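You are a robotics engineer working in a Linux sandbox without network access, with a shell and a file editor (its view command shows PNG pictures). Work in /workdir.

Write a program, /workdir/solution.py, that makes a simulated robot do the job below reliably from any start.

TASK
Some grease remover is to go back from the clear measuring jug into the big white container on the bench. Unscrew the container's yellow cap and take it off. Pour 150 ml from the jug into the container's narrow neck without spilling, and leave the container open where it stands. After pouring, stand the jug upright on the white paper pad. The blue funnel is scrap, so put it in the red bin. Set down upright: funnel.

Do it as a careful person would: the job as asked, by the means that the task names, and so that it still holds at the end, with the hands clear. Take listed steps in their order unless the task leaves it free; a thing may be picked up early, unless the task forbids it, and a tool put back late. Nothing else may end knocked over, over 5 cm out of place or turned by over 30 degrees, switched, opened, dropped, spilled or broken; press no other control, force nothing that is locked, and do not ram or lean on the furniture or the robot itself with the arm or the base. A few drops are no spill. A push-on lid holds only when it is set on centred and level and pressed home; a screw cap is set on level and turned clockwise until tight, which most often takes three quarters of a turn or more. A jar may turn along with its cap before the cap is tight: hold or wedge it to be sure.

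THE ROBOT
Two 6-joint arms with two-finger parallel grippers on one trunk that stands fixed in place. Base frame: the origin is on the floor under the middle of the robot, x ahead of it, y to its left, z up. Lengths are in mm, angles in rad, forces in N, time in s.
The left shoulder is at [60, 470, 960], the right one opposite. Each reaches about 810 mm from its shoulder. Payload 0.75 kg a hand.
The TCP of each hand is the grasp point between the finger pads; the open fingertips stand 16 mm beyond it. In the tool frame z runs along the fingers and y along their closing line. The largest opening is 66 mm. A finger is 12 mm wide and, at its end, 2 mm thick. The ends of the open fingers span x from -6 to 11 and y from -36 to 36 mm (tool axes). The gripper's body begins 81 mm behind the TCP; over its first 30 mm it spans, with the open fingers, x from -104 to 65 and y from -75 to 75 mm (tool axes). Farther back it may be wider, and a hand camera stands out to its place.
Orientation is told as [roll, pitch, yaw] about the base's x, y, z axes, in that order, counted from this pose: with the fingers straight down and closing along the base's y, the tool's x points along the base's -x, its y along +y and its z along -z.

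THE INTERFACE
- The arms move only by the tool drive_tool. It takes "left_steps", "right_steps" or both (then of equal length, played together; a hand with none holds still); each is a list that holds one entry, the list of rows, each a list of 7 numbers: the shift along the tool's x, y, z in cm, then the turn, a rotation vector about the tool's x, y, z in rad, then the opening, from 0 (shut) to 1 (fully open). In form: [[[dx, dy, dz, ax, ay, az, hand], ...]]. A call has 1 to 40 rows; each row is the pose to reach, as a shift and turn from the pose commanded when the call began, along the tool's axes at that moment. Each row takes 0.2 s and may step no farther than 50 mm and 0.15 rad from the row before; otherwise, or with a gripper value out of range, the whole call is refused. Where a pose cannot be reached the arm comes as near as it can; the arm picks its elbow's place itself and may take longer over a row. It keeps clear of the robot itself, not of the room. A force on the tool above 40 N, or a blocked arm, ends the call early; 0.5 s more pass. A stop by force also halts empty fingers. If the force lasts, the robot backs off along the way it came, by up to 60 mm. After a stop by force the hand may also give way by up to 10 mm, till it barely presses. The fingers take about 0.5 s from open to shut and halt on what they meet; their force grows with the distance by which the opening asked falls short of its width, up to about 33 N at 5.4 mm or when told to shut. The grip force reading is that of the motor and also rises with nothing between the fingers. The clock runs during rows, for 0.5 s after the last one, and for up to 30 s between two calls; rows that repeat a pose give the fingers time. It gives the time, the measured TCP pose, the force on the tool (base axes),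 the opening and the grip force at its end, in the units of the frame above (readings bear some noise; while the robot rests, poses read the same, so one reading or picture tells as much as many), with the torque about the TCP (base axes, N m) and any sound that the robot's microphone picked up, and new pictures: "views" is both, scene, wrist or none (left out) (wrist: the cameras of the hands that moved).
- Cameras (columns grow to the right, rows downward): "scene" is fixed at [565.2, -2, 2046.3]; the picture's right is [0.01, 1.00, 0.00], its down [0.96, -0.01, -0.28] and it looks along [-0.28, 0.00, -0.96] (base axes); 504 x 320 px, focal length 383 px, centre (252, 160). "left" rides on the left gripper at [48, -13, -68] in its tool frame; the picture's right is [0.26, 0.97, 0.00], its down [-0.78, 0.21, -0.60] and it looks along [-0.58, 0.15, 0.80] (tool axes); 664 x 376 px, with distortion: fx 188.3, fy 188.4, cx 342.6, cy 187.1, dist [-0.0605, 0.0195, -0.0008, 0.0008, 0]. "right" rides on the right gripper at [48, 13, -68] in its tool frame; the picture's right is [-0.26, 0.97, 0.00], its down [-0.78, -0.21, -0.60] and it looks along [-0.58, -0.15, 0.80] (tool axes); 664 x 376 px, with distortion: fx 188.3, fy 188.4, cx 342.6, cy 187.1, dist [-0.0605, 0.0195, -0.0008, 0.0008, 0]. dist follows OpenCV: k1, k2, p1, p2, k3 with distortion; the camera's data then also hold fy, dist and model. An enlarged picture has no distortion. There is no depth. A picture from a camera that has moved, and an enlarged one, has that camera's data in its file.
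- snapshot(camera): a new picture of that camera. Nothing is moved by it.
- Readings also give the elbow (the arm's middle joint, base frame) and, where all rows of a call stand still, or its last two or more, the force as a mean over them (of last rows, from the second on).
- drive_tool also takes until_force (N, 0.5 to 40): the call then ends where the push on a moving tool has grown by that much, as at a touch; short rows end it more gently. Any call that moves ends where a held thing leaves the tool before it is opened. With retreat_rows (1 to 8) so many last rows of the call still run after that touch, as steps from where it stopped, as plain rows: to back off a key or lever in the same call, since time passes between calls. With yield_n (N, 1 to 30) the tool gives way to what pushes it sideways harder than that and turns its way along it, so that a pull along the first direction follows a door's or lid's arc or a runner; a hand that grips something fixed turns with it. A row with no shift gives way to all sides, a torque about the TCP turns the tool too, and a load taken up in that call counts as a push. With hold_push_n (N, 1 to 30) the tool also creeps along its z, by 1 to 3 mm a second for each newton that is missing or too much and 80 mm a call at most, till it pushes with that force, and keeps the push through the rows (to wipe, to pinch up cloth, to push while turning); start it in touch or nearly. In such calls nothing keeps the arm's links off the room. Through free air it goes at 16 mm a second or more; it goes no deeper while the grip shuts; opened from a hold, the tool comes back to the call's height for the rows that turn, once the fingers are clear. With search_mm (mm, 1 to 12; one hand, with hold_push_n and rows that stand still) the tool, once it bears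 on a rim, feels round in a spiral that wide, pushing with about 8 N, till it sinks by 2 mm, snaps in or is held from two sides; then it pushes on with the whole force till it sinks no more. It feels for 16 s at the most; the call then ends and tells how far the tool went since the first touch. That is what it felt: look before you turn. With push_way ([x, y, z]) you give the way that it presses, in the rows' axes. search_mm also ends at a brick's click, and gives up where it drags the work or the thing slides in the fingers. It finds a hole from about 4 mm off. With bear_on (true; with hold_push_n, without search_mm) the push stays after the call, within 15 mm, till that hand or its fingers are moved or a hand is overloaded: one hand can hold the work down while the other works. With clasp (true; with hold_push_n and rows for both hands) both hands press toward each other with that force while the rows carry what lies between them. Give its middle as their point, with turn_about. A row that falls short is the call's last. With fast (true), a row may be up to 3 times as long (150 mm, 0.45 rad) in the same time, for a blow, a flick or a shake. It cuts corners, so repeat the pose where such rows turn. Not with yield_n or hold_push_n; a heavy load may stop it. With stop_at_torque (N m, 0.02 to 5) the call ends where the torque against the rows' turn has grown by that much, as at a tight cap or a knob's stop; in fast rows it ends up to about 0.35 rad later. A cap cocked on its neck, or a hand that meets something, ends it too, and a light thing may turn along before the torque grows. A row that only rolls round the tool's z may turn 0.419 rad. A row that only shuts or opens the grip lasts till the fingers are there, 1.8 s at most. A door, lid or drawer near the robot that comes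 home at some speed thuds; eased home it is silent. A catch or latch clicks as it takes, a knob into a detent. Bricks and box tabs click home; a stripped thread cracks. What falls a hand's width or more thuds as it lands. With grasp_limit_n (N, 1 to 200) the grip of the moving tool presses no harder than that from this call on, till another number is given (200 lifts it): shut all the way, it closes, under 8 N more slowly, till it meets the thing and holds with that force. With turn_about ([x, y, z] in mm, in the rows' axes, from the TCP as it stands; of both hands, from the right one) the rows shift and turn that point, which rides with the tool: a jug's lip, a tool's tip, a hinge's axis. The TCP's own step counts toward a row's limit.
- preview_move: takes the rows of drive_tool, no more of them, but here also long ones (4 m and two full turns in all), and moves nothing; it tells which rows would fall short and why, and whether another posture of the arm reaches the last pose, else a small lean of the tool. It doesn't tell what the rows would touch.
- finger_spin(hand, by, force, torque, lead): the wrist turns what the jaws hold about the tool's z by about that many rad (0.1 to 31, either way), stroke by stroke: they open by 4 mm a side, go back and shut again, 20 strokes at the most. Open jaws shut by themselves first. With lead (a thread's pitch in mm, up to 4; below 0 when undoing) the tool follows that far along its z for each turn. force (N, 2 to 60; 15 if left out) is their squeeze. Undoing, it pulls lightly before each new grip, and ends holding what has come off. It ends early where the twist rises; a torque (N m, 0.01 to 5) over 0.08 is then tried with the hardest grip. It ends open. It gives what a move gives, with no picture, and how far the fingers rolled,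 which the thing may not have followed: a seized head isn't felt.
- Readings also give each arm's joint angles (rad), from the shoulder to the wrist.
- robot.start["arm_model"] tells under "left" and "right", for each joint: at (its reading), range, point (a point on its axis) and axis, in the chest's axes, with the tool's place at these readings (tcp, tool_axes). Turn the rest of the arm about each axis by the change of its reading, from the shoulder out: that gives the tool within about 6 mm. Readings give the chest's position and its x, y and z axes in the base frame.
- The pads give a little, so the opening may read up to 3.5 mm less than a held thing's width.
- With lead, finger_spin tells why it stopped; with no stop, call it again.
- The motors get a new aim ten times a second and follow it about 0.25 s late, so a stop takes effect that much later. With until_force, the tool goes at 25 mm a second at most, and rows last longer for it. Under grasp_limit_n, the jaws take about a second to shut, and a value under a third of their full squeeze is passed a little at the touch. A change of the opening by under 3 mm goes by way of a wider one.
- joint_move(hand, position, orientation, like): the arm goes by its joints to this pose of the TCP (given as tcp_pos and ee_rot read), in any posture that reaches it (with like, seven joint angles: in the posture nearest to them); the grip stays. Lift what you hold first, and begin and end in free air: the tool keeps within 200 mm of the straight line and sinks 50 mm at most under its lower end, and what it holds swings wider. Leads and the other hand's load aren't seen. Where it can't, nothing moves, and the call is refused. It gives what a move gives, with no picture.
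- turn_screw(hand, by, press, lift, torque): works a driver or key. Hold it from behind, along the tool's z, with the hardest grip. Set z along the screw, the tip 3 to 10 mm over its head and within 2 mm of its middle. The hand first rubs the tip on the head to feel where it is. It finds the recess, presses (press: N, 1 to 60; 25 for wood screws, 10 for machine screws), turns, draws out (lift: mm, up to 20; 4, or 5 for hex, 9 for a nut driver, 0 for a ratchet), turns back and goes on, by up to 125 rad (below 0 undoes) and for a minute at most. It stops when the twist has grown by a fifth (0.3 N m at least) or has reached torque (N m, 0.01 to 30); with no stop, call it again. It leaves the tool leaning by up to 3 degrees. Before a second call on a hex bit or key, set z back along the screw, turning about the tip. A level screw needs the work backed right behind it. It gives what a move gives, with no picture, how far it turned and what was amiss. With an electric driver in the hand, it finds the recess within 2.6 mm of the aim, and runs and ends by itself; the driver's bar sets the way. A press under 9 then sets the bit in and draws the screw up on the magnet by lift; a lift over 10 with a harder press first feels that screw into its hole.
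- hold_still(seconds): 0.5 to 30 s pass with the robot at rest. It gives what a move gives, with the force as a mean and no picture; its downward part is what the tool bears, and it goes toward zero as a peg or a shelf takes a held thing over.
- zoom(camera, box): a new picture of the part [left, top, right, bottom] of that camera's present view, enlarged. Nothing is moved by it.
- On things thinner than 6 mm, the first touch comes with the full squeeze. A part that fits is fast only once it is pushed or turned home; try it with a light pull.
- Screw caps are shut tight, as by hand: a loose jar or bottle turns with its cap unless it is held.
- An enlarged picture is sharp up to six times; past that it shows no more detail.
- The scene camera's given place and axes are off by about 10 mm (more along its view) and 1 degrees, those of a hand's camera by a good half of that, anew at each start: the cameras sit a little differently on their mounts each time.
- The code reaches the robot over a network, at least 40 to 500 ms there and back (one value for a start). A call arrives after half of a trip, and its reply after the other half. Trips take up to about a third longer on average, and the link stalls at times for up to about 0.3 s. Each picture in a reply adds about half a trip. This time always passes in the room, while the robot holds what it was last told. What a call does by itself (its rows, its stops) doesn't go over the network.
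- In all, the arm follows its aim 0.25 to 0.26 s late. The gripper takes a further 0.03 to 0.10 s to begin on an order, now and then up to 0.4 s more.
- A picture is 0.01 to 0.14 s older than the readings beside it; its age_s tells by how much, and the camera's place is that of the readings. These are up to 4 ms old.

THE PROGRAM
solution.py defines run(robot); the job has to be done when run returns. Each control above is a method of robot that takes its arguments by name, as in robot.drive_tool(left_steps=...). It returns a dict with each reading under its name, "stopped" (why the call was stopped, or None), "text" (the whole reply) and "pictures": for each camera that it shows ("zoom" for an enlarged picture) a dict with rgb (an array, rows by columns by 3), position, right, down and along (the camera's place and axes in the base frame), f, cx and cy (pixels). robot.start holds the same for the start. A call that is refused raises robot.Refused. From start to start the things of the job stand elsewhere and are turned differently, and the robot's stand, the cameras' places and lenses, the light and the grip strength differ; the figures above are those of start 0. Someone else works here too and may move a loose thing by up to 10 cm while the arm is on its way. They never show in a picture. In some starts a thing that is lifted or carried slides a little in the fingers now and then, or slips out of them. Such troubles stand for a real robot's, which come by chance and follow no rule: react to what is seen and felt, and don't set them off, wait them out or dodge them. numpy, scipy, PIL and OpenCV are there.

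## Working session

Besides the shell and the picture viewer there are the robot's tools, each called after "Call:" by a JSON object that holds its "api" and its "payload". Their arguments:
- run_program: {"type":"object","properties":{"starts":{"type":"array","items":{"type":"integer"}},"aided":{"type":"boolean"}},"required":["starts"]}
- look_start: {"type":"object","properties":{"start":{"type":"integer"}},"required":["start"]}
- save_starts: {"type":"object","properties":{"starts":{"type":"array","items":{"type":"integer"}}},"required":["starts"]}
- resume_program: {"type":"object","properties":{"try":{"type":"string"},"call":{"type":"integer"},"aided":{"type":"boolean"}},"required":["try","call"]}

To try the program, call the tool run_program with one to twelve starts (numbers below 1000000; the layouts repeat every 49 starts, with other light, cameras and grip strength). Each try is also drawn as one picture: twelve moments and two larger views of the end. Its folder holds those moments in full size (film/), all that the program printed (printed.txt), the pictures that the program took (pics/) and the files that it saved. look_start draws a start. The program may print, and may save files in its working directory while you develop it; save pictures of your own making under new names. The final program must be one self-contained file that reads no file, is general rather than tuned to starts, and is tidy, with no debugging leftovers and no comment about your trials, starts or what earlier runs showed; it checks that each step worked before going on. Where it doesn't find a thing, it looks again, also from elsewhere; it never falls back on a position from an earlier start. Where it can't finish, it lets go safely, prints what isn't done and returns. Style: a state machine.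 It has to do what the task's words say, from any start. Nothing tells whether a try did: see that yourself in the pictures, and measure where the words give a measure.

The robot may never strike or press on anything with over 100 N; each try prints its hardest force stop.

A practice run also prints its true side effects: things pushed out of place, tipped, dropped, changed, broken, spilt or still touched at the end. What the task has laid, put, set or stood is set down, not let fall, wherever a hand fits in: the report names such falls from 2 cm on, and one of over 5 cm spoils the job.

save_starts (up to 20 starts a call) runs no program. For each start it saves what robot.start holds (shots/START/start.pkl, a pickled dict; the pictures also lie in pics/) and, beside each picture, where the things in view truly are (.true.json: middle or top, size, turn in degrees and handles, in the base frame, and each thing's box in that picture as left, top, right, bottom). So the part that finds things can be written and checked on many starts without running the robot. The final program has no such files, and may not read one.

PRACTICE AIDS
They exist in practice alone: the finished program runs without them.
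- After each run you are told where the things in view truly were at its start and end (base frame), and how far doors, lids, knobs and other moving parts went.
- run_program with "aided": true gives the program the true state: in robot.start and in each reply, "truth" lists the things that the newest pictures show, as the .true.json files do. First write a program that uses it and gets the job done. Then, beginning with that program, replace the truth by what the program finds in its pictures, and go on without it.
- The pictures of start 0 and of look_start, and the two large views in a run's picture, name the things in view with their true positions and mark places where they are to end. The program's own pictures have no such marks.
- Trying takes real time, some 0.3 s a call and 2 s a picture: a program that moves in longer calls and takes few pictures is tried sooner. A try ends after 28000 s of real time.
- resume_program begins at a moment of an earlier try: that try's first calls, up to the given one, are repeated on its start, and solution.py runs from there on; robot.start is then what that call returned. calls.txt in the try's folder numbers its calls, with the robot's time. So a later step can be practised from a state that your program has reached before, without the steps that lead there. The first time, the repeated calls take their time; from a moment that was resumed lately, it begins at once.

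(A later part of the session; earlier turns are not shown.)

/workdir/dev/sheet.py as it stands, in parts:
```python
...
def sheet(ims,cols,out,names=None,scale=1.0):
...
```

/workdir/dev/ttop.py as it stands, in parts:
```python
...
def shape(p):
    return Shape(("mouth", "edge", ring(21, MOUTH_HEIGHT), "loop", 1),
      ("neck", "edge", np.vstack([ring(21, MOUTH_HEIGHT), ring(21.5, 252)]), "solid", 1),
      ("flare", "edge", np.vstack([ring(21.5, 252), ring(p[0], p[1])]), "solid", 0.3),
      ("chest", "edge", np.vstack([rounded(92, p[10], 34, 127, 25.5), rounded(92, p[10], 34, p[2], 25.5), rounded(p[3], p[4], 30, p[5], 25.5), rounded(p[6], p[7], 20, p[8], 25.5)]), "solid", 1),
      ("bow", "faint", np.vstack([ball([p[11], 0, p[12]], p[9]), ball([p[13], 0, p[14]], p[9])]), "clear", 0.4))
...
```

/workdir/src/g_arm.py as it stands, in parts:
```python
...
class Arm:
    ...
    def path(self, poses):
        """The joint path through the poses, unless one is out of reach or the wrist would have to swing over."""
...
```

View /workdir/pics/ends.png

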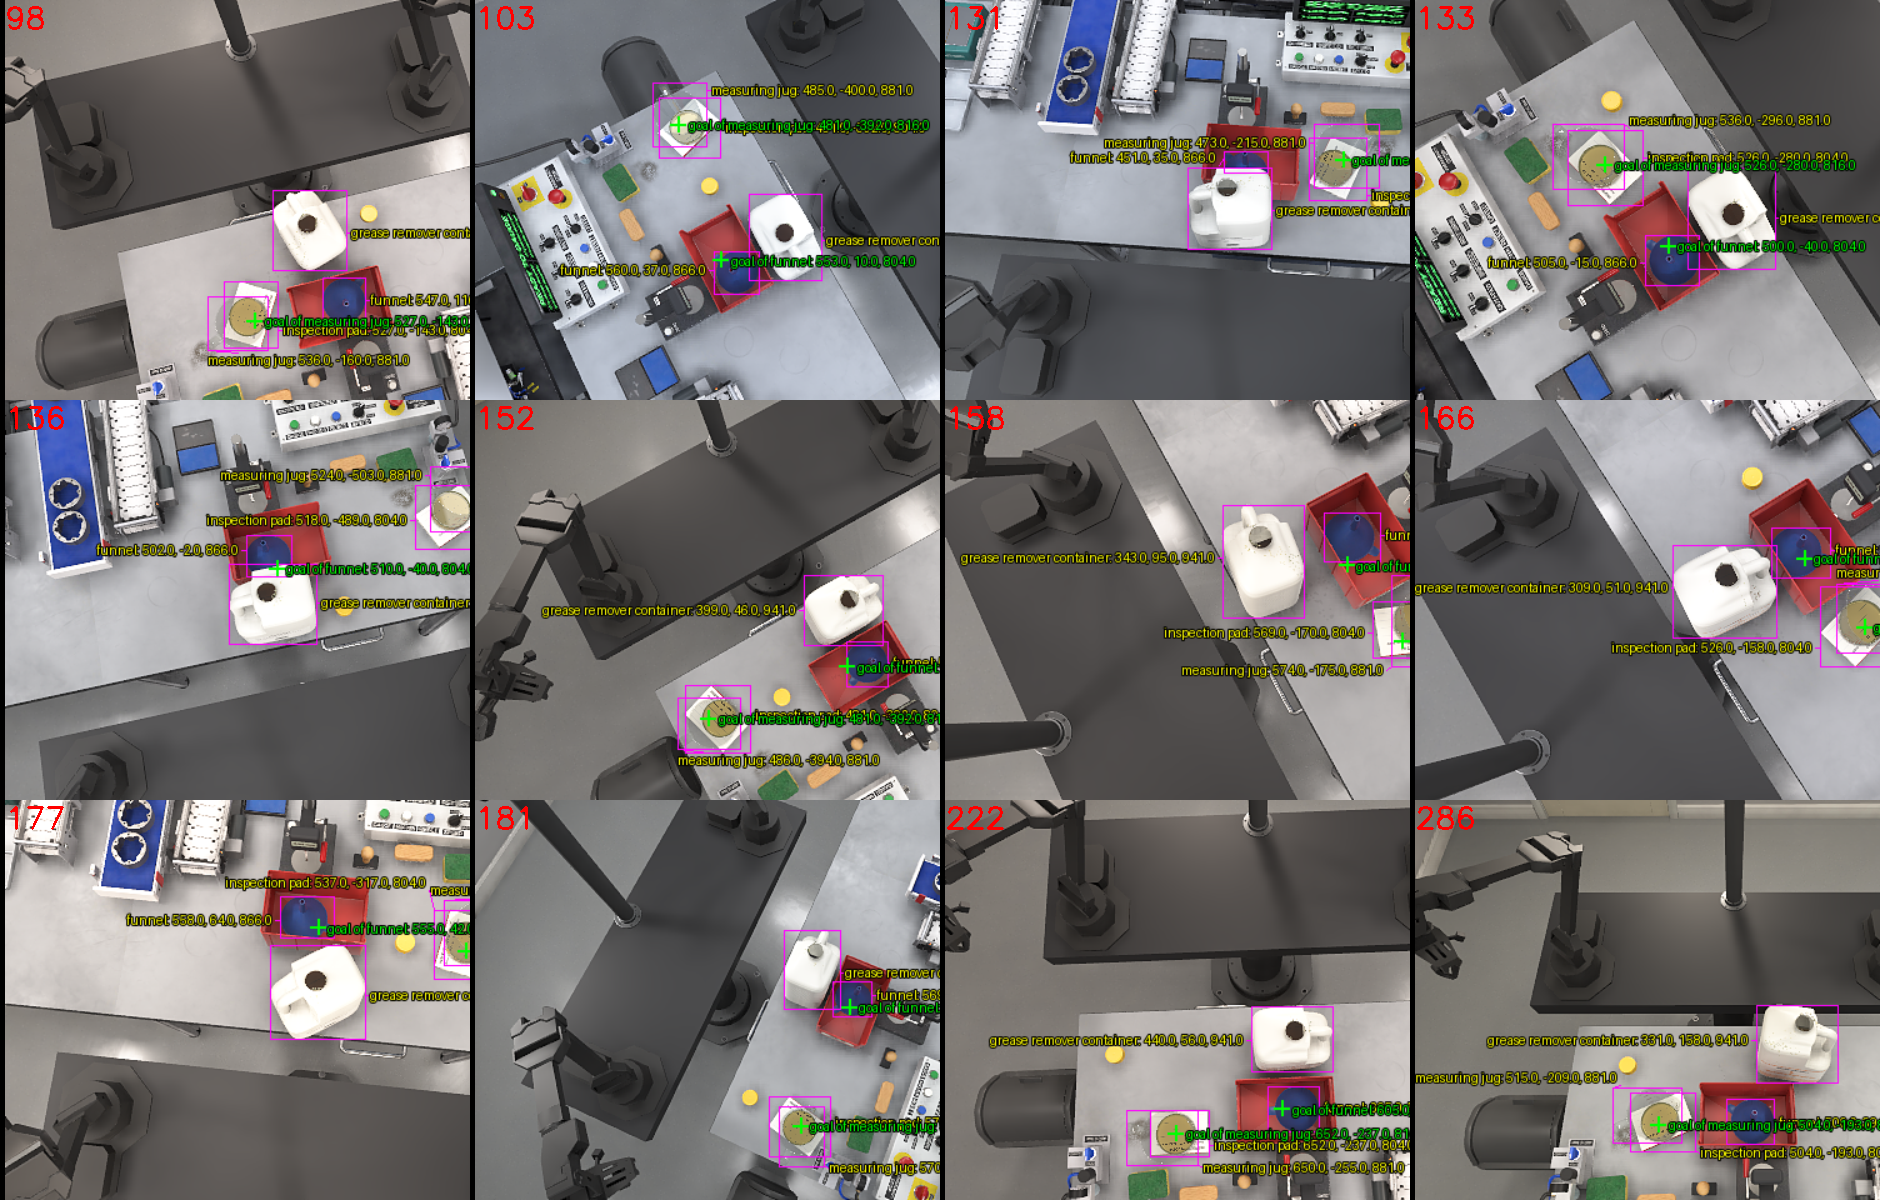

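View /workdir/runs/049_start131/film.png

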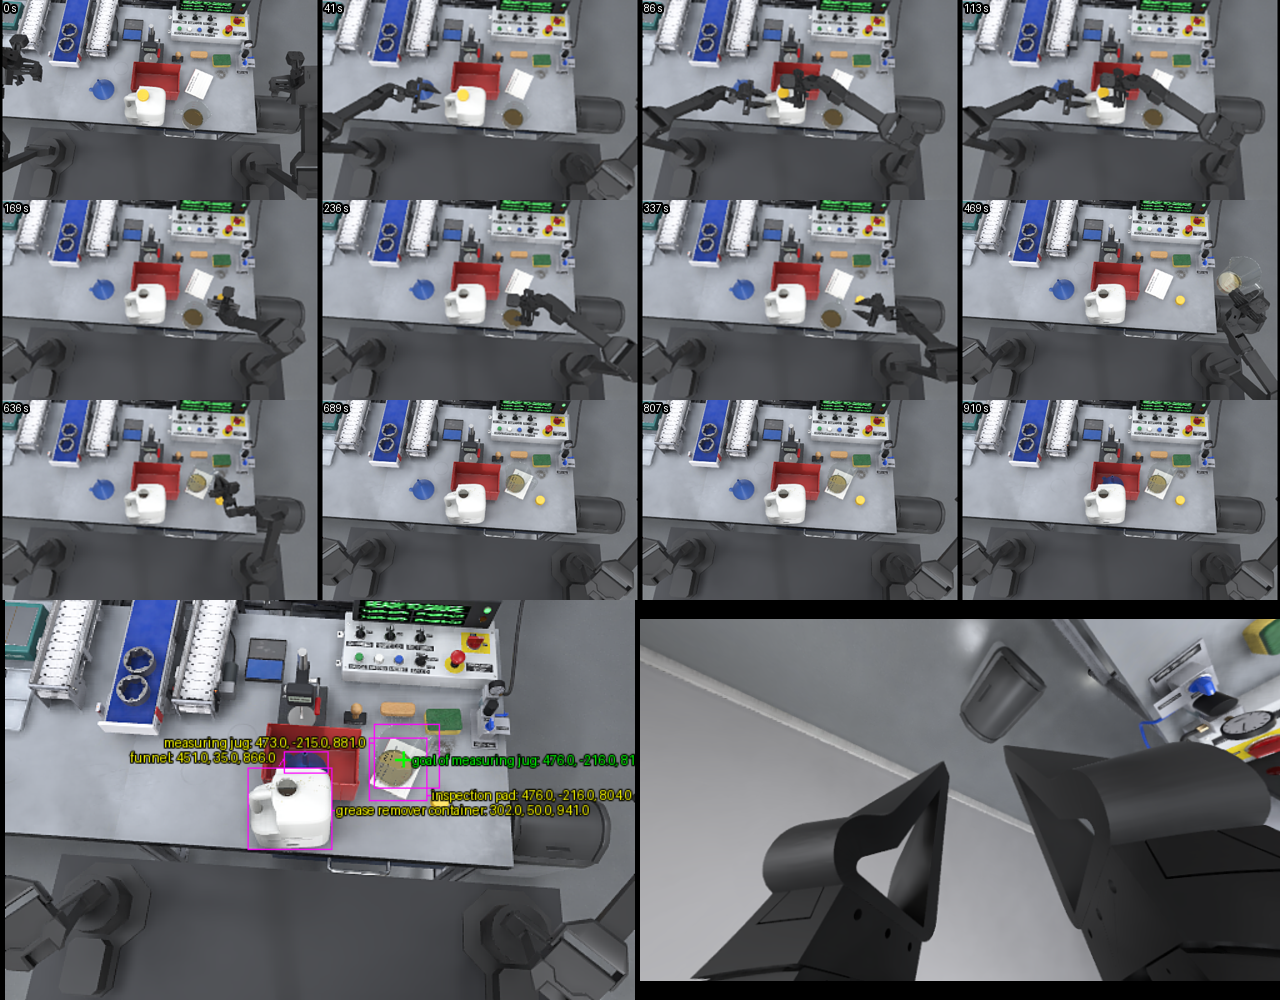

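```bash
cd /workdir; awk '{print substr($0,1,170)}' runs/049_start131/calls.txt | sed -n '185,330p'; ls runs/049_start131/pics | wc -l; cat dev/sheet.py
```

```text
185 412.7 s zoom
186 414.2 s drive_tool
187 414.5 s zoom
188 415.8 s drive_tool
189 416.1 s zoom
190 417.4 s drive_tool
191 417.7 s zoom
192 419.0 s drive_tool
193 419.3 s zoom
194 420.6 s drive_tool
195 420.8 s zoom
196 422.4 s drive_tool
197 422.6 s zoom
198 424.0 s drive_tool
199 424.2 s zoom
200 425.6 s drive_tool
201 425.8 s zoom
202 427.1 s drive_tool
203 427.3 s zoom
204 428.8 s drive_tool
205 429.0 s zoom
206 430.4 s drive_tool
207 430.6 s zoom
208 432.7 s drive_tool
209 433.0 s zoom
210 434.4 s drive_tool
211 434.6 s zoom
212 435.9 s drive_tool
213 436.2 s zoom
214 437.4 s drive_tool
215 437.7 s zoom
216 439.0 s drive_tool
217 439.2 s zoom
218 440.5 s drive_tool
219 440.7 s zoom
220 442.1 s drive_tool
221 442.3 s zoom
222 444.1 s drive_tool
223 445.4 s drive_tool
224 449.9 s drive_tool
225 450.9 s drive_tool
226 451.1 s zoom
227 451.9 s zoom
228 462.9 s drive_tool
229 468.7 s drive_tool
230 468.9 s snapshot
231 469.3 s zoom
232 471.0 s zoom
233 472.6 s zoom
234 474.2 s zoom
235 475.8 s zoom
236 477.3 s zoom
237 478.9 s zoom
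238 480.5 s zoom
239 482.1 s zoom
240 483.6 s zoom
241 485.1 s zoom
242 486.8 s zoom
243 488.4 s zoom
244 489.9 s zoom
245 491.4 s zoom
246 493.0 s zoom
247 494.6 s zoom
248 496.1 s zoom
249 497.7 s zoom
250 498.3 s zoom
251 499.3 s zoom
252 500.3 s zoom
253 505.2 s drive_tool
254 506.1 s drive_tool
255 506.4 s zoom
256 506.9 s zoom
257 508.8 s zoom
258 512.2 s drive_tool
259 513.6 s drive_tool
260 514.5 s drive_tool
261 515.4 s drive_tool
262 516.4 s drive_tool
263 517.4 s drive_tool
264 518.3 s drive_tool
265 519.3 s drive_tool
266 520.2 s drive_tool
267 521.1 s drive_tool
268 522.0 s drive_tool
269 523.0 s drive_tool
270 523.2 s zoom
271 523.8 s zoom
272 527.0 s drive_tool
273 528.5 s drive_tool
274 530.0 s drive_tool
275 536.1 s drive_tool
276 536.4 s snapshot
277 536.7 s zoom
278 538.4 s zoom
279 539.9 s zoom
280 542.6 s zoom
281 543.2 s zoom
282 544.2 s zoom
283 545.2 s zoom
284 552.2 s drive_tool
285 554.3 s drive_tool
286 554.6 s zoom
287 566.6 s drive_tool
288 566.8 s zoom
289 579.7 s drive_tool
290 579.9 s zoom
291 591.6 s drive_tool
292 591.9 s zoom
293 604.0 s drive_tool
294 605.4 s drive_tool
295 606.9 s drive_tool
296 609.2 s drive_tool
297 613.9 s drive_tool
298 615.1 s drive_tool
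299 615.3 s zoom
300 615.9 s zoom
301 617.9 s zoom
302 621.0 s drive_tool
303 622.0 s drive_tool
304 622.9 s drive_tool
305 623.8 s drive_tool
306 624.8 s drive_tool
307 625.7 s drive_tool
308 626.6 s drive_tool
309 627.5 s drive_tool
310 628.5 s drive_tool
311 629.4 s drive_tool
312 630.3 s drive_tool
313 631.4 s drive_tool
314 632.3 s drive_tool
315 633.2 s drive_tool
316 634.2 s drive_tool
317 635.1 s drive_tool
318 636.0 s drive_tool
319 637.2 s drive_tool
320 637.4 s zoom
321 638.0 s zoom
322 641.3 s drive_tool
323 642.9 s drive_tool
324 649.6 s drive_tool
325 649.8 s snapshot
326 650.2 s zoom
327 651.9 s zoom
328 653.5 s zoom
329 656.4 s zoom
330 656.9 s zoom
452
import sys,pickle,cv2,numpy as np,glob,os
def load(f):
    if f.endswith('.pkl'): return pickle.load(open(f,'rb'))['rgb'][:,:,::-1].copy()
    return cv2.imread(f)
def sheet(ims,cols,out,names=None,scale=1.0):
    H=max(i.shape[0] for i in ims); W=max(i.shape[1] for i in ims)
    rows=(len(ims)+cols-1)//cols
    S=np.zeros((rows*H,cols*W,3),np.uint8)
    for k,i in enumerate(ims):
        i=np.ascontiguousarray(i)
        if names: cv2.putText(i,names[k],(4,14),0,0.5,(0,255,255),1)
        S[k//cols*H:k//cols*H+i.shape[0],k%cols*W:k%cols*W+i.shape[1]]=i
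    if scale!=1: S=cv2.resize(S,None,fx=scale,fy=scale,interpolation=cv2.INTER_AREA if scale<1 else cv2.INTER_CUBIC)
    cv2.imwrite(out,S)
if __name__=='__main__':
    cols=int(sys.argv[1]); scale=float(sys.argv[2]); fs=sys.argv[3:]
    sheet([load(f) for f in fs],cols,'/workdir/pics/sheet.png',[os.path.basename(f) for f in fs],scale)
```

```bash
cd /workdir; ls runs/049_start131/pics | grep png | tr '\n' ' '
```

```text
000_left.png 000_right.png 000_scene.png 006_scene.png 007_zoom.png 008_zoom.png 009_zoom.png 010_zoom.png 012_zoom.png 013_zoom.png 014_zoom.png 015_zoom.png 019_zoom.png 023_zoom.png 032_zoom.png 036_zoom.png 039_zoom.png 047_zoom.png 055_zoom.png 064_zoom.png 071_zoom.png 078_zoom.png 109_scene.png 110_zoom.png 111_zoom.png 112_zoom.png 113_zoom.png 114_zoom.png 115_zoom.png 116_zoom.png 118_zoom.png 119_zoom.png 120_zoom.png 121_zoom.png 122_zoom.png 123_zoom.png 125_zoom.png 126_zoom.png 127_zoom.png 128_zoom.png 129_zoom.png 130_zoom.png 131_zoom.png 133_zoom.png 134_zoom.png 135_zoom.png 136_zoom.png 138_zoom.png 141_zoom.png 152_scene.png 153_zoom.png 154_zoom.png 155_zoom.png 156_zoom.png 157_zoom.png 158_zoom.png 159_zoom.png 160_zoom.png 161_zoom.png 162_zoom.png 164_zoom.png 165_zoom.png 166_zoom.png 167_zoom.png 168_zoom.png 169_zoom.png 170_zoom.png 171_zoom.png 172_zoom.png 174_zoom.png 175_zoom.png 176_zoom.png 177_zoom.png 181_zoom.png 183_zoom.png 186_zoom.png 188_zoom.png 195_zoom.png 196_zoom.png 199_zoom.png 200_zoom.png 202_zoom.png 204_zoom.png 206_zoom.png 208_zoom.png 210_zoom.png 212_zoom.png 214_zoom.png 216_zoom.png 217_zoom.png 219_zoom.png 221_zoom.png 223_zoom.png 225_zoom.png 227_zoom.png 229_zoom.png 231_zoom.png 233_zoom.png 235_zoom.png 237_zoom.png 239_zoom.png 241_zoom.png 244_zoom.png 246_zoom.png 248_zoom.png 250_zoom.png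 252_zoom.png 254_zoom.png 256_zoom.png 261_zoom.png 262_zoom.png 266_scene.png 267_zoom.png 268_zoom.png 269_zoom.png 270_zoom.png 271_zoom.png 272_zoom.png 273_zoom.png 274_zoom.png 275_zoom.png 276_zoom.png 277_zoom.png 278_zoom.png 279_zoom.png 280_zoom.png 281_zoom.png 282_zoom.png 283_zoom.png 285_zoom.png 286_zoom.png 287_zoom.png 288_zoom.png 289_zoom.png 292_zoom.png 293_zoom.png 294_zoom.png 308_zoom.png 309_zoom.png 314_scene.png 315_zoom.png 316_zoom.png 317_zoom.png 318_zoom.png 319_zoom.png 320_zoom.png 321_zoom.png 324_zoom.png 327_zoom.png 329_zoom.png 331_zoom.png 339_zoom.png 340_zoom.png 341_zoom.png 361_zoom.png 362_zoom.png 366_scene.png 367_zoom.png 368_zoom.png 369_zoom.png 370_zoom.png 371_zoom.png 372_zoom.png 373_zoom.png 375_zoom.png 377_zoom.png 379_zoom.png 388_scene.png 389_zoom.png 390_zoom.png 391_zoom.png 392_zoom.png 393_zoom.png 394_zoom.png 395_zoom.png 398_zoom.png 400_zoom.png 403_zoom.png 405_zoom.png 414_zoom.png 415_zoom.png 417_zoom.png 436_zoom.png 437_zoom.png 441_scene.png 442_zoom.png 443_zoom.png 444_zoom.png 445_zoom.png 446_zoom.png 447_zoom.png 448_zoom.png 450_zoom.png 453_zoom.png 458_zoom.png 459_zoom.png 461_zoom.png 462_zoom.png 464_zoom.png 465_zoom.png 467_zoom.png 468_zoom.png 488_scene.png 489_zoom.png 490_zoom.png 491_zoom.png 492_zoom.png 493_zoom.png 494_zoom.png 495_zoom.png 496_zoom.png 497_zoom.png 498_zoom.png 499_zoom.png 500_zoom.png 501_zoom.png 502_zoom.png 503_zoom.png 504_zoom.png 505_zoom.png 506_zoom.png 507_zoom.png 508_zoom.png 509_zoom.png 510_zoom.png 511_zoom.png 
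```

```bash
cd /workdir/runs/049_start131/pics; python3 /workdir/dev/sheet.py 5 0.55 199_zoom.png 204_zoom.png 225_zoom.png 256_zoom.png 261_zoom.png 262_zoom.png 266_scene.png 267_zoom.png 268_zoom.png 280_zoom.png 292_zoom.png 293_zoom.png 294_zoom.png 308_zoom.png 309_zoom.png 314_scene.png 318_zoom.png 324_zoom.png 331_zoom.png 361_zoom.png 362_zoom.png 366_scene.png 388_scene.png 441_scene.png 488_scene.png; python3 -c "
import cv2;print(cv2.imread('/workdir/pics/sheet.png').shape)"
```

```text
(1037, 1826, 3)
```

View /workdir/pics/sheet.png

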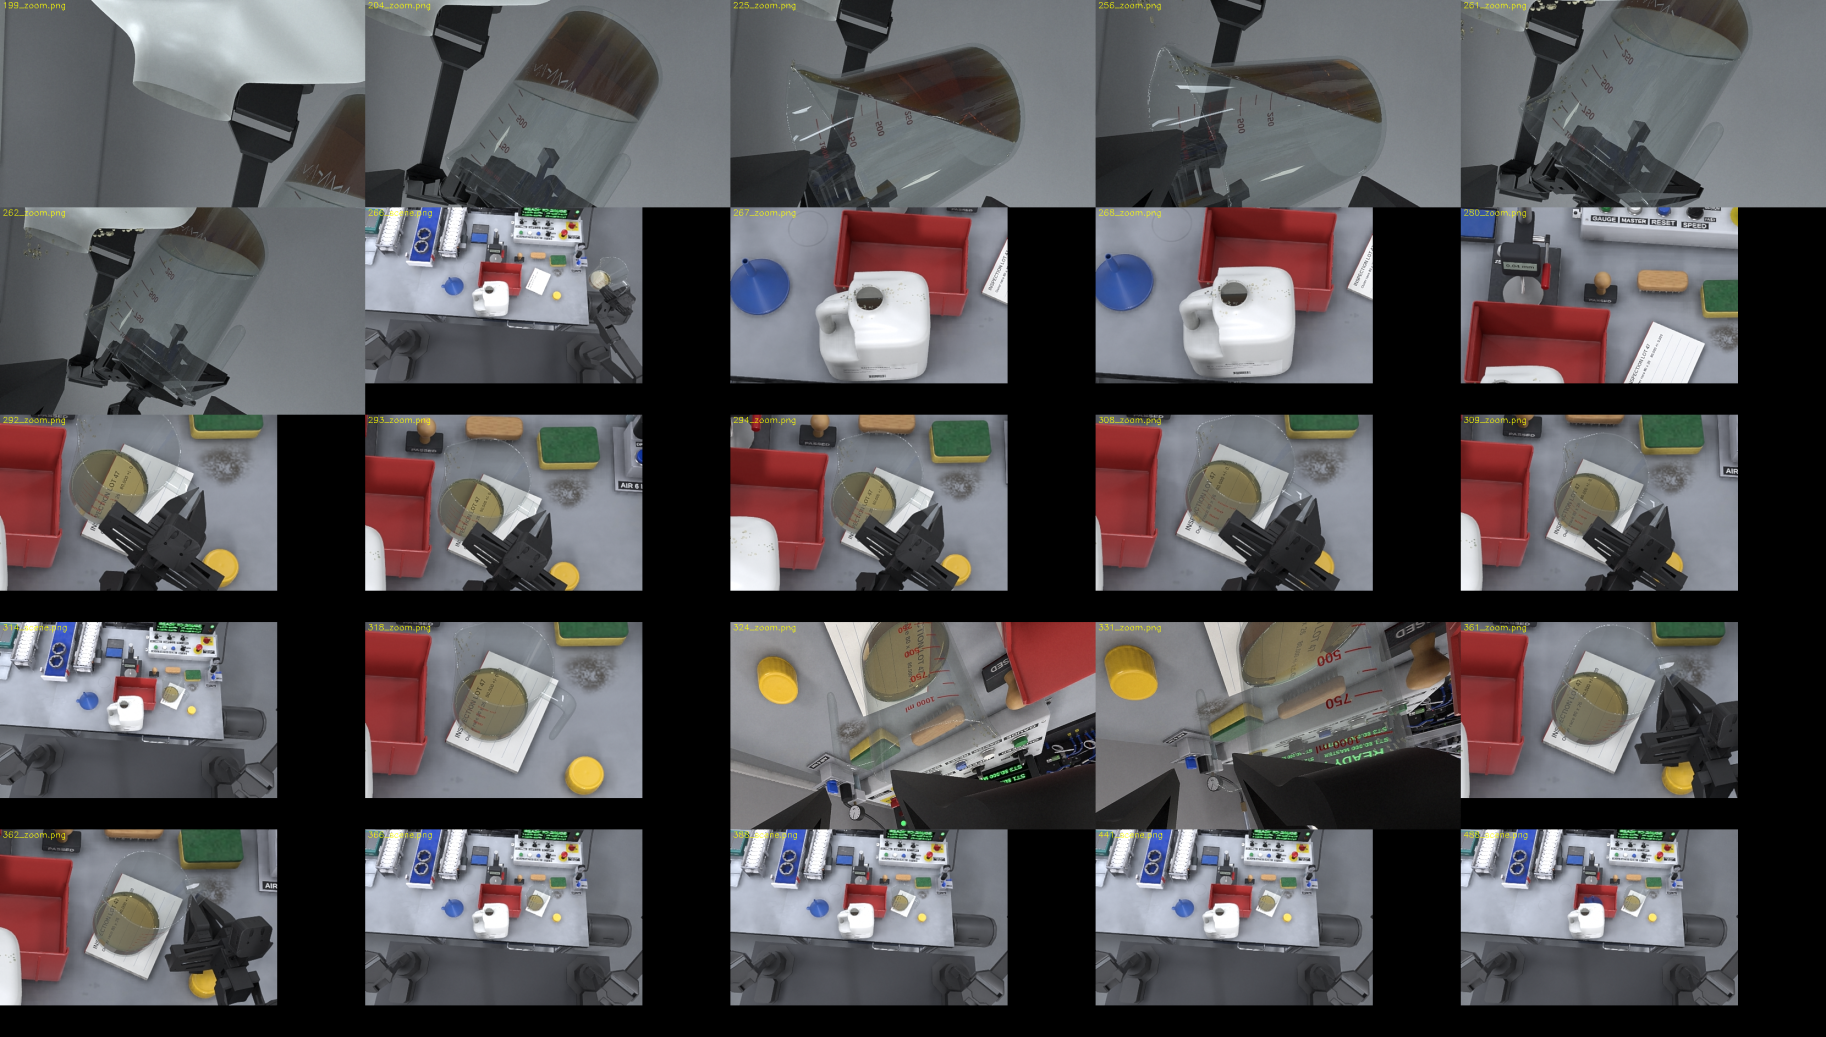

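```bash
cd /workdir/runs/049_start131/pics; python3 /workdir/dev/sheet.py 3 0.95 007_zoom.png 110_zoom.png 267_zoom.png 195_zoom.png 204_zoom.png 216_zoom.png 235_zoom.png 256_zoom.png 262_zoom.png
```

```text
(no output)
```

View /workdir/pics/sheet.png

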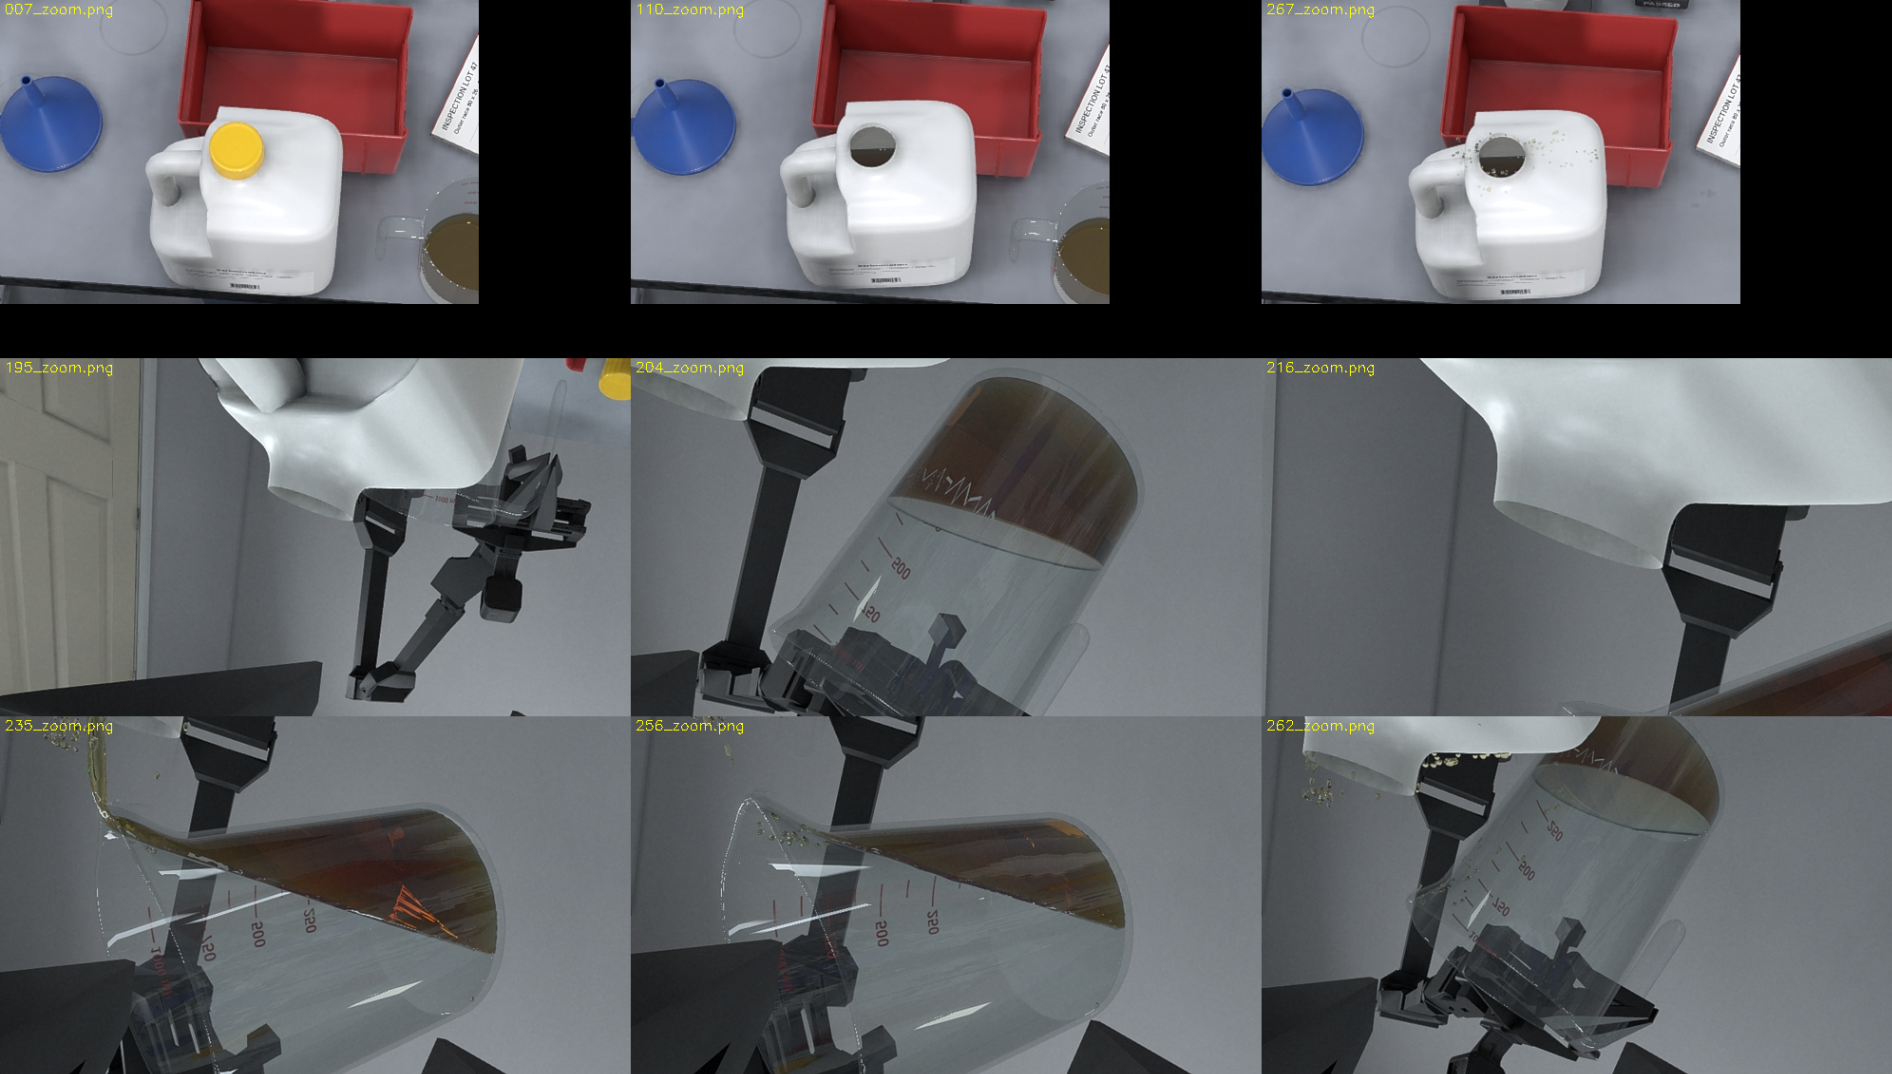

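```bash
cd /workdir; cat > dev/drops.py <<'E'
import sys,glob,cv2,os,numpy as np
sys.path.insert(0,'/workdir/dev')
from sheet import sheet
ims=[];names=[]
for d in sorted(glob.glob('/workdir/runs/'+sys.argv[1]+'_start*'),key=lambda s:int(s.split('start')[-1])):
    fs=sorted(glob.glob(d+'/pics/*.png')); k=max(i for i,f in enumerate(fs) if f.endswith('scene.png'))
    im=cv2.imread(fs[k+1]); h,w=im.shape[:2]; ims.append(im[:, w//2-h//2-20:w//2+h//2+20].copy()); names.append(d.split('start')[-1])
sheet(ims,4,'/workdir/pics/sheet.png',names,1.25)
E
python3 dev/drops.py 049
```

```text
(no output)
```

View /workdir/pics/sheet.png

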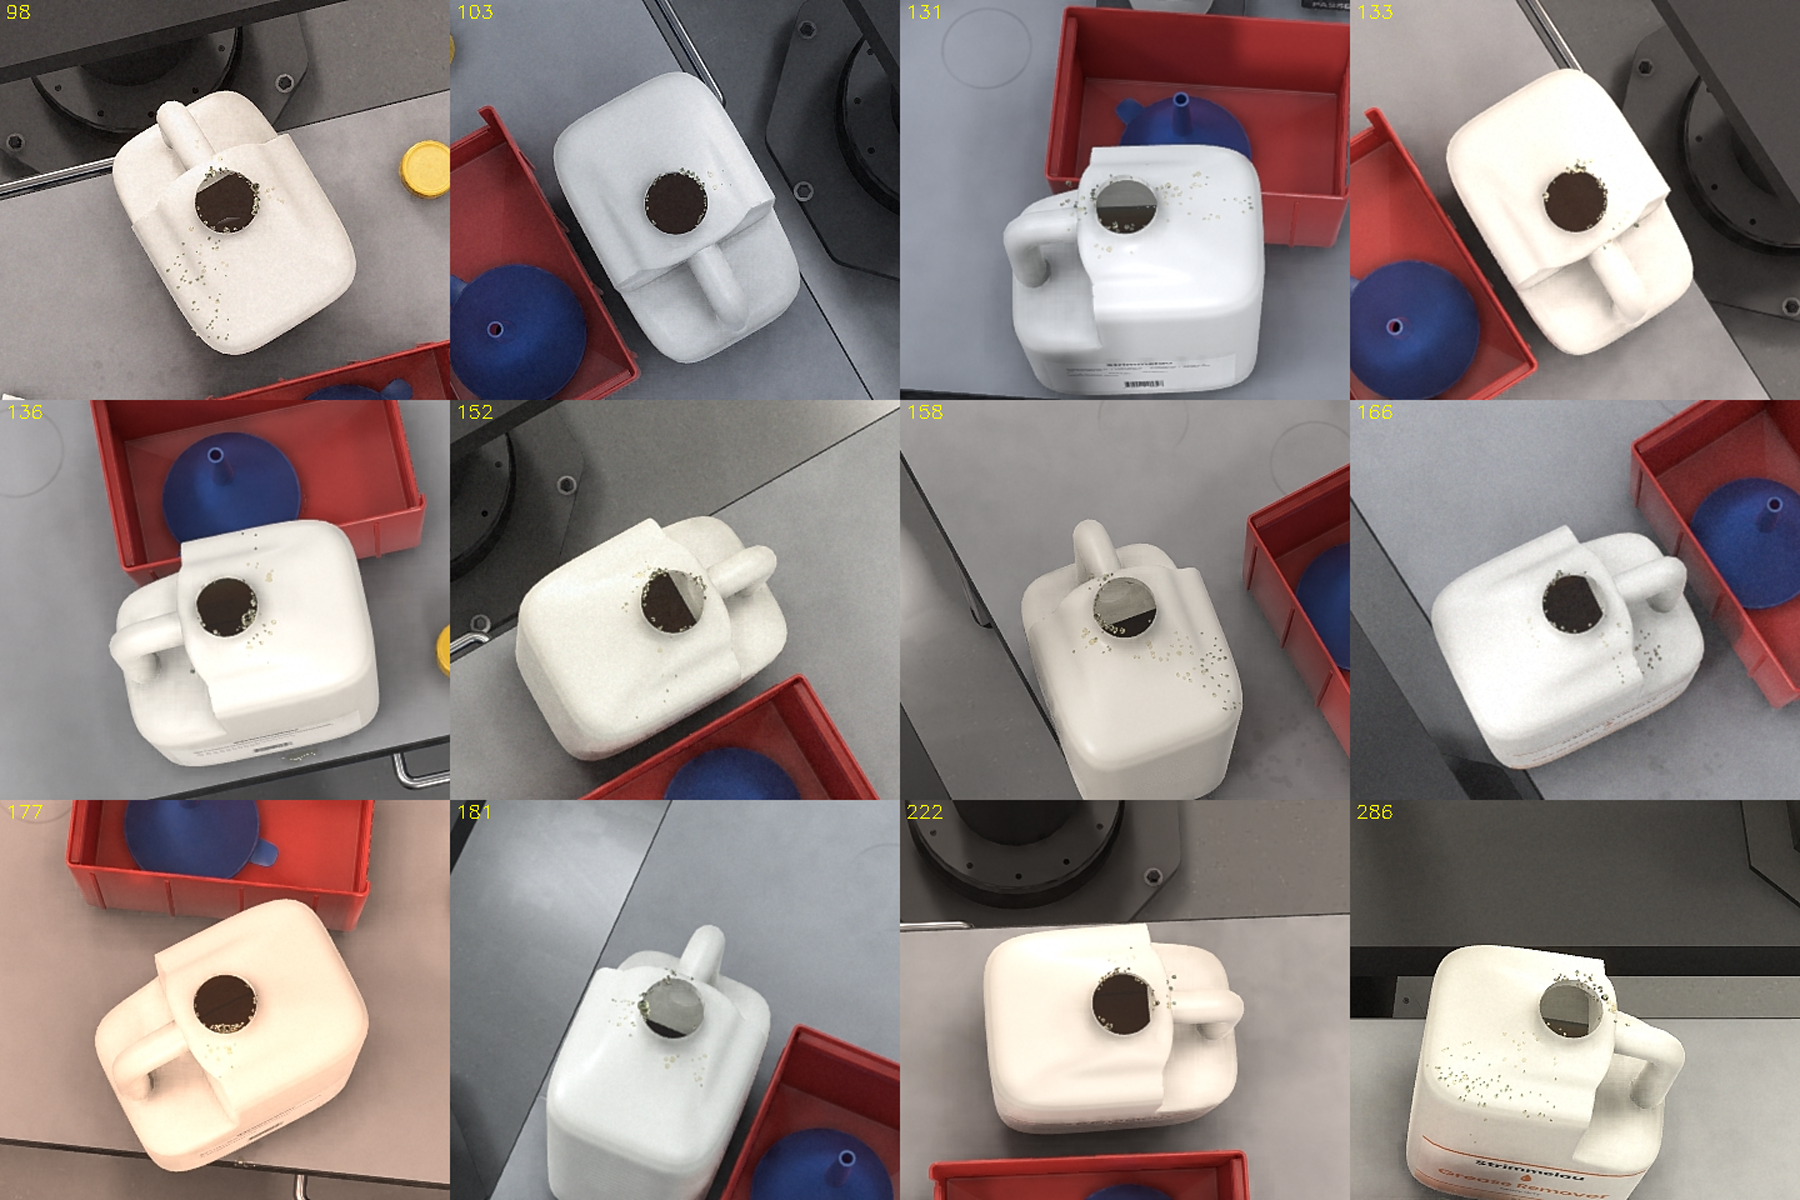

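```bash
cd /workdir; cat src/b_jug.py src/c_vision.py | cut -c1-140; grep -n "open(\|pickle\|truth\|imwrite\|print(\|import " solution.py
```

```text
# ---------------------------------------------------------------- the jug and its liquid

JUG_LIP = np.array([-70.0, 0.0, 144.0])
JUG_MIDDLE = np.array([0.0, 0.0, 70.0])
JUG_FLOOR, RISE_PER_ML = 4.6, 0.13
MARK_HEIGHTS = (37.7, 52.8, 67.3, 81.4, 95.1, 108.4, 121.3)


def jug_wall(z):
    return 50.1 + 0.067 * z


def jug_rim(n=96):
    a = np.linspace(-math.pi, math.pi, n, endpoint=False)
    spout = np.exp(-(a / math.radians(17.5)) ** 2)
    r = 58.6 + 11.4 * spout
    return np.stack([-r * np.cos(a), r * np.sin(a), 144.5 - 0.5 * spout], 1)


def jug_marks():
    """For each mark of the scale four points along it, then a short stroke across its end."""
    points = []
    for k, z in enumerate(MARK_HEIGHTS):
        first, last = -110.5, -100.5 if k % 2 else -93.0
        a = np.radians([*np.linspace(first + 1, last - 1, 4), first, first])
        h = z + np.array([0, 0, 0, 0, -0.3, 0.3])
        points.append(np.stack([jug_wall(h) * np.cos(a), jug_wall(h) * np.sin(a), h], 1))
    return np.vstack(points)


JUG = np.vstack([jug_rim(), ring(jug_wall(1.5), 1.5), ring(jug_wall(110), 110), jug_marks()])
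SLICES = np.linspace(JUG_FLOOR, 144, 141)[:-1] + (144 - JUG_FLOOR) / 280


def volume(level, slope):
    """Millilitres below a surface that cuts the jug's axis at level and rises by slope toward the spout."""
    r = 48.3 + 0.0635 * SLICES
    d = np.clip((SLICES - level) / (max(slope, 0.02) * r), -1, 1)
    return (r * r * (np.arccos(d) - d * np.sqrt(1 - d * d))).sum() * (144 - JUG_FLOOR) / 140e3


def brim_volume(tilt):
    return volume(JUG_LIP[2] + (JUG_LIP[0] + 1) * math.tan(tilt), math.tan(tilt))


def brim_tilt(ml):
    return brentq(lambda tilt: brim_volume(tilt) - np.clip(ml, 20, 900), 0.2, 1.45)


def liquid(ml, up, n=64):
    """The corners of the liquid in the jug's frame: a ring on the floor, then the ring of the surface."""
    g = np.array([up[0], up[1], 0.0]) / up[2]
    level = brentq(lambda z: volume(z, np.linalg.norm(g)) - max(ml, 5), -600, 300, xtol=1e-6)
    e = ring(1, 0, n)
    room = level - JUG_FLOOR - 48.3 * (e @ g)
    low = e * 48.3 + UP * JUG_FLOOR
    top = low + np.clip(room / (1 + 0.058 * (e @ g)), 0, 139)[:, None] * (e * 0.058 + UP)
    dry = np.minimum(room, 0)[:, None] * g / max(g @ g, 1e-9)
    return np.vstack([low + dry, top + dry])


def pour_pose(lip, azimuth, tilt):
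    """The jug's pose with its lip at that place, pouring toward azimuth."""
    R = rotz(azimuth + math.pi) @ roty(-tilt)
    return pose(np.array(lip, float) - R @ JUG_LIP, R)


# ---------------------------------------------------------------- pictures and outline fitting

def camera_pose(picture):
    u, _, vt = np.linalg.svd(np.array([picture["right"], picture["down"], picture["along"]], float).T)
    return pose(picture["position"], u @ vt)


def grey_gains(rgb):
    """Gains that take the camera's colour cast out of what is nearly grey."""
    px = rgb.reshape(-1, 3).astype(np.float32)
    px = px[(px.min(1) > 60) & (px.max(1) < 240) & (np.ptp(px, axis=1) < 0.25 * px.max(1))]
    return np.median(px[:, 1:2] / px, axis=0) if len(px) else np.ones(3, np.float32)


def sample(image, uv):
    uv = np.asarray(uv, np.float32) - 0.5
    return cv2.remap(image, uv[..., 0], uv[..., 1], cv2.INTER_LINEAR, borderMode=cv2.BORDER_REPLICATE)


class View:
    """A picture taken from the camera pose T, with its feature maps."""

    def __init__(self, picture, T, gains):
        self.p, self.R = T[:3, 3], T[:3, :3]
        self.f = np.array([picture["f"], picture.get("fy", picture["f"])], float)
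        self.c = np.array([picture["cx"], picture["cy"]], float)
        self.dist = np.array(picture.get("dist", np.zeros(5)), float)
        self.size = np.array(picture["rgb"].shape[1::-1])
        self.image = cv2.GaussianBlur(picture["rgb"].astype(np.float32), (0, 0), 0.6) * gains
        self.maps = {}

    def project(self, points):
        X = (np.asarray(points, float) - self.p) @ self.R
        x = X[..., :2] / np.maximum(X[..., 2:], 5)
        if self.dist.any():
            r2 = np.minimum((x ** 2).sum(-1, keepdims=True), 6)
            x = x * (1 + self.dist[0] * r2 + self.dist[1] * r2 ** 2)
        return x * self.f + self.c

    def inside(self, uv):
        return np.all((uv > 2) & (uv < self.size - 2), axis=-1)

    def map(self, kind):
        if kind not in self.maps:
            r, g, b = cv2.split(self.image)
            total = (r + g + b) / 3 + 25
            recipes = {
                "yellow": lambda: np.clip((np.minimum(r, g) - b) / total / 0.45, 0, 1),
                "brown": lambda: np.clip((r / 2 + g / 2 - b) / total / 0.2, -0.2, 1),
                "liquid": lambda: 0.35 * self.map("brown") - 0.9 * np.log(b + 25),
                "blue": lambda: np.clip((b - r) / total / 0.5, 0, 1),
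                "red": lambda: np.clip((r - np.maximum(g, b)) / total / 0.5, 0, 1),
                "tick": lambda: np.clip((r - g) / total / 0.25, -0.3, 1),
                "tick end": lambda: self.map("tick"),
                "glint": lambda: np.clip(total - cv2.medianBlur(total, 5), 0, 20) / 12,
                "white": lambda: np.log(np.minimum(np.minimum(r, g), b) + 25) * 2,
                "dark": lambda: -np.log(total) * 2,
                "edge": lambda: self.image,
                "faint": lambda: self.image,
            }
            self.maps[kind] = recipes[kind]().astype(np.float32)
        return self.maps[kind]


def hull(uv, first=0):
    """The convex outline of picture points, as pairs of their numbers."""
    i = cv2.convexHull(uv.astype(np.float32), returnPoints=False)[:, 0] + first
    return np.stack([i, np.roll(i, -1)], 1)


def strand(n, first=0, closed=False):
    i = np.arange(n) + first
    return np.stack([i, np.roll(i, -1)], 1)[:n if closed else n - 1]


def within(c, outline, margin=-0.7):
    d = np.roll(outline, -1, axis=0) - outline
    n = np.stack([d[:, 1], -d[:, 0]], 1) / (np.linalg.norm(d, axis=1)[:, None] + 1e-9)
    return (c @ n.T - (outline * n).sum(1)).max(1) < margin


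def probes(uv, segments, spacing=3.0):
    """Points spread evenly over the segments: the segment of each, its share of the way along, and its normal."""
    d = uv[segments[:, 1]] - uv[segments[:, 0]]
    size = np.linalg.norm(d, axis=1) + 1e-9
    end = np.cumsum(size)
    count = int(np.clip(end[-1] / spacing, min(len(segments), 12), 160))
    s = (np.arange(count) + 0.5) * end[-1] / count
    k = np.searchsorted(end, s)
    return segments[k], (1 - (end[k] - s) / size[k])[:, None], np.stack([d[k, 1], -d[k, 0]], 1) / size[k, None]


def feel(view, kind, c, n, reach):
    """Looks along the normals n from the points c for a feature; gives its offset and how clear it is."""
    blur = max(1.0, reach / 5)
    o = np.arange(-reach - 3 * blur, reach + 3 * blur + 0.01, 0.5)
    along = np.stack([-n[:, 1], n[:, 0]], 1)
    across = o[None, :, None] * n[:, None]
    profile = sum(sample(view.map(kind), (c + k * along)[:, None] + across) for k in (-2, -1, 0, 1, 2)) / 5
    k = np.arange(-int(6 * blur), int(6 * blur) + 1) * 0.5 / blur
    if kind in ("tick", "glint"):
        kernel = (1 - (k / 1.4) ** 2) * np.exp(-(k / 1.4) ** 2 / 2)
        kernel = kernel - kernel.mean()
        kernel = kernel / kernel[kernel > 0].sum() * 2 * blur ** 0.5
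    else:
        kernel = -k * np.exp(-k ** 2 / 2)
        kernel = kernel / kernel[kernel > 0].sum()
    response = cv2.filter2D(profile, -1, kernel[None].astype(np.float32), borderType=cv2.BORDER_REPLICATE)
    if kind == "tick end":
        response = 2 * np.abs(response)
    if kind in ("edge", "faint"):
        response = np.linalg.norm(response, axis=2) / (profile.mean((1, 2))[:, None] + 25) * (2.5 if kind == "edge" else 5)
    before, here, after, o = response[:, :-2], response[:, 1:-1], response[:, 2:], o[1:-1]
    strength = np.minimum(here, 0.6 + 0.1 * here) * ((here >= before) & (here >= after) & (np.abs(o) <= reach))
    peak = np.arange(len(c)), (strength * np.exp(-(o / reach) ** 2 / 2)).argmax(1)
    bend = np.maximum(2 * here - before - after, 1e-6)[peak]
    return o[peak[1]] + 0.25 * np.clip((after - before)[peak] / bend, -1, 1), np.clip(strength[peak] / 0.15 - 0.5, 0, 1)


def fit(view, model, x0, spread, reaches, start=None, covers=()):
    """Varies x till the curves of the model lie on the picture's features; x0 and spread are the prior.

    The model is (points(x), curves(uv, reach), weights); covers are outlines of what stands in front.
    Gives the weighted share of the curves that was found, and x.
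    """
    points, curves, weights = model
    x0, spread = np.array(x0, float), np.array(spread, float)
    x = np.array(x0 if start is None else start, float)
    free = np.flatnonzero(spread > 0)
    for reach in reaches:
        uv = view.project(points(x))
        parts = []
        for name, kind, segments, *fronts in curves(uv, reach):
            if len(segments):
                seg, t, n = probes(uv, segments)
                c = uv[seg[:, 0]] * (1 - t) + uv[seg[:, 1]] * t
                shown = np.all([view.inside(c)] + [~within(c, o) for o in fronts] + [~within(c, o, 3) for o in covers], axis=0)
                if shown.any():
                    seg, t, n, c = seg[shown], t[shown], n[shown], c[shown]
                    offset, clear = feel(view, kind, c, n, reach)
                    share = np.full(len(c), 1 / max(len(c), 0.4 * len(shown)))
                    parts.append((seg, t, n, (c * n).sum(1) + offset, clear, share, np.full(len(c), name)))
        if not parts:
            return 0.0, x
        seg, t, n, goal, clear, share, names = (np.concatenate(a) for a in zip(*parts))

        def at(p):
            q = view.project(points(p))
            return ((q[seg[:, 0]] * (1 - t) + q[seg[:, 1]] * t) * n).sum(1)

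        now = at(x)
        J = np.stack([(at(x + 1e-3 * np.diag(spread)[i]) - now) / 1e-3 for i in free], 1)
        step = np.zeros(len(free))
        for _ in range(6):
            miss = goal - now - J @ step
            w = clear / (1 + (miss / max(0.6, reach / 4)) ** 2) * min(1.0, 100 / len(miss)) / max(0.5, reach / 5) ** 2
            step = np.linalg.solve(J.T @ (J * w[:, None]) + np.eye(len(free)), J.T @ (w * (goal - now)) - (x - x0)[free] / spread[free])
        x[free] += step * spread[free]
    found = share * clear * (np.abs(goal - at(x)) < 1.3)
    return sum(w * found[names == name].sum() for name, w in weights.items()) / sum(weights.values()), x


def best_fit(view, model, x0, spread, tries, reaches=(24, 16, 10, 6, 4, 3, 2), covers=()):
    """The best of several fits that begin at scattered values, and of some more that begin round the best of those."""
    def merit(found):
        return found[0] - 0.008 * np.sum(((found[1] - x0) / np.maximum(spread, 1e-6)) ** 2)

    scatter = RANDOM.normal(size=(tries, len(x0))) * spread * np.linspace(0, 1, tries)[:, None] ** 0.5
    first = max((fit(view, model, x0, spread, reaches, x0 + s, covers) for s in scatter), key=merit)
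    more = [fit(view, model, x0, spread, reaches[-6:], first[1] + 0.4 * s, covers) for s in scatter[::-1][:tries // 2]]
    return max([first] + more, key=merit)
7:import contextlib
8:import copy
9:import itertools
10:import math
11:from typing import NamedTuple
13:import cv2
14:import numpy as np
15:from scipy.optimize import brentq, least_squares
16:from scipy.spatial.transform import Rotation
1926:        print(f"Setback: {trouble}")
1937:                print(f"Not done: {complaint}")
1940:                print(f"Not done: the {side} hand found no safe place for the {load.name} and keeps it")
1941:        print(f"Poured {self.poured:.0f} ml")
```

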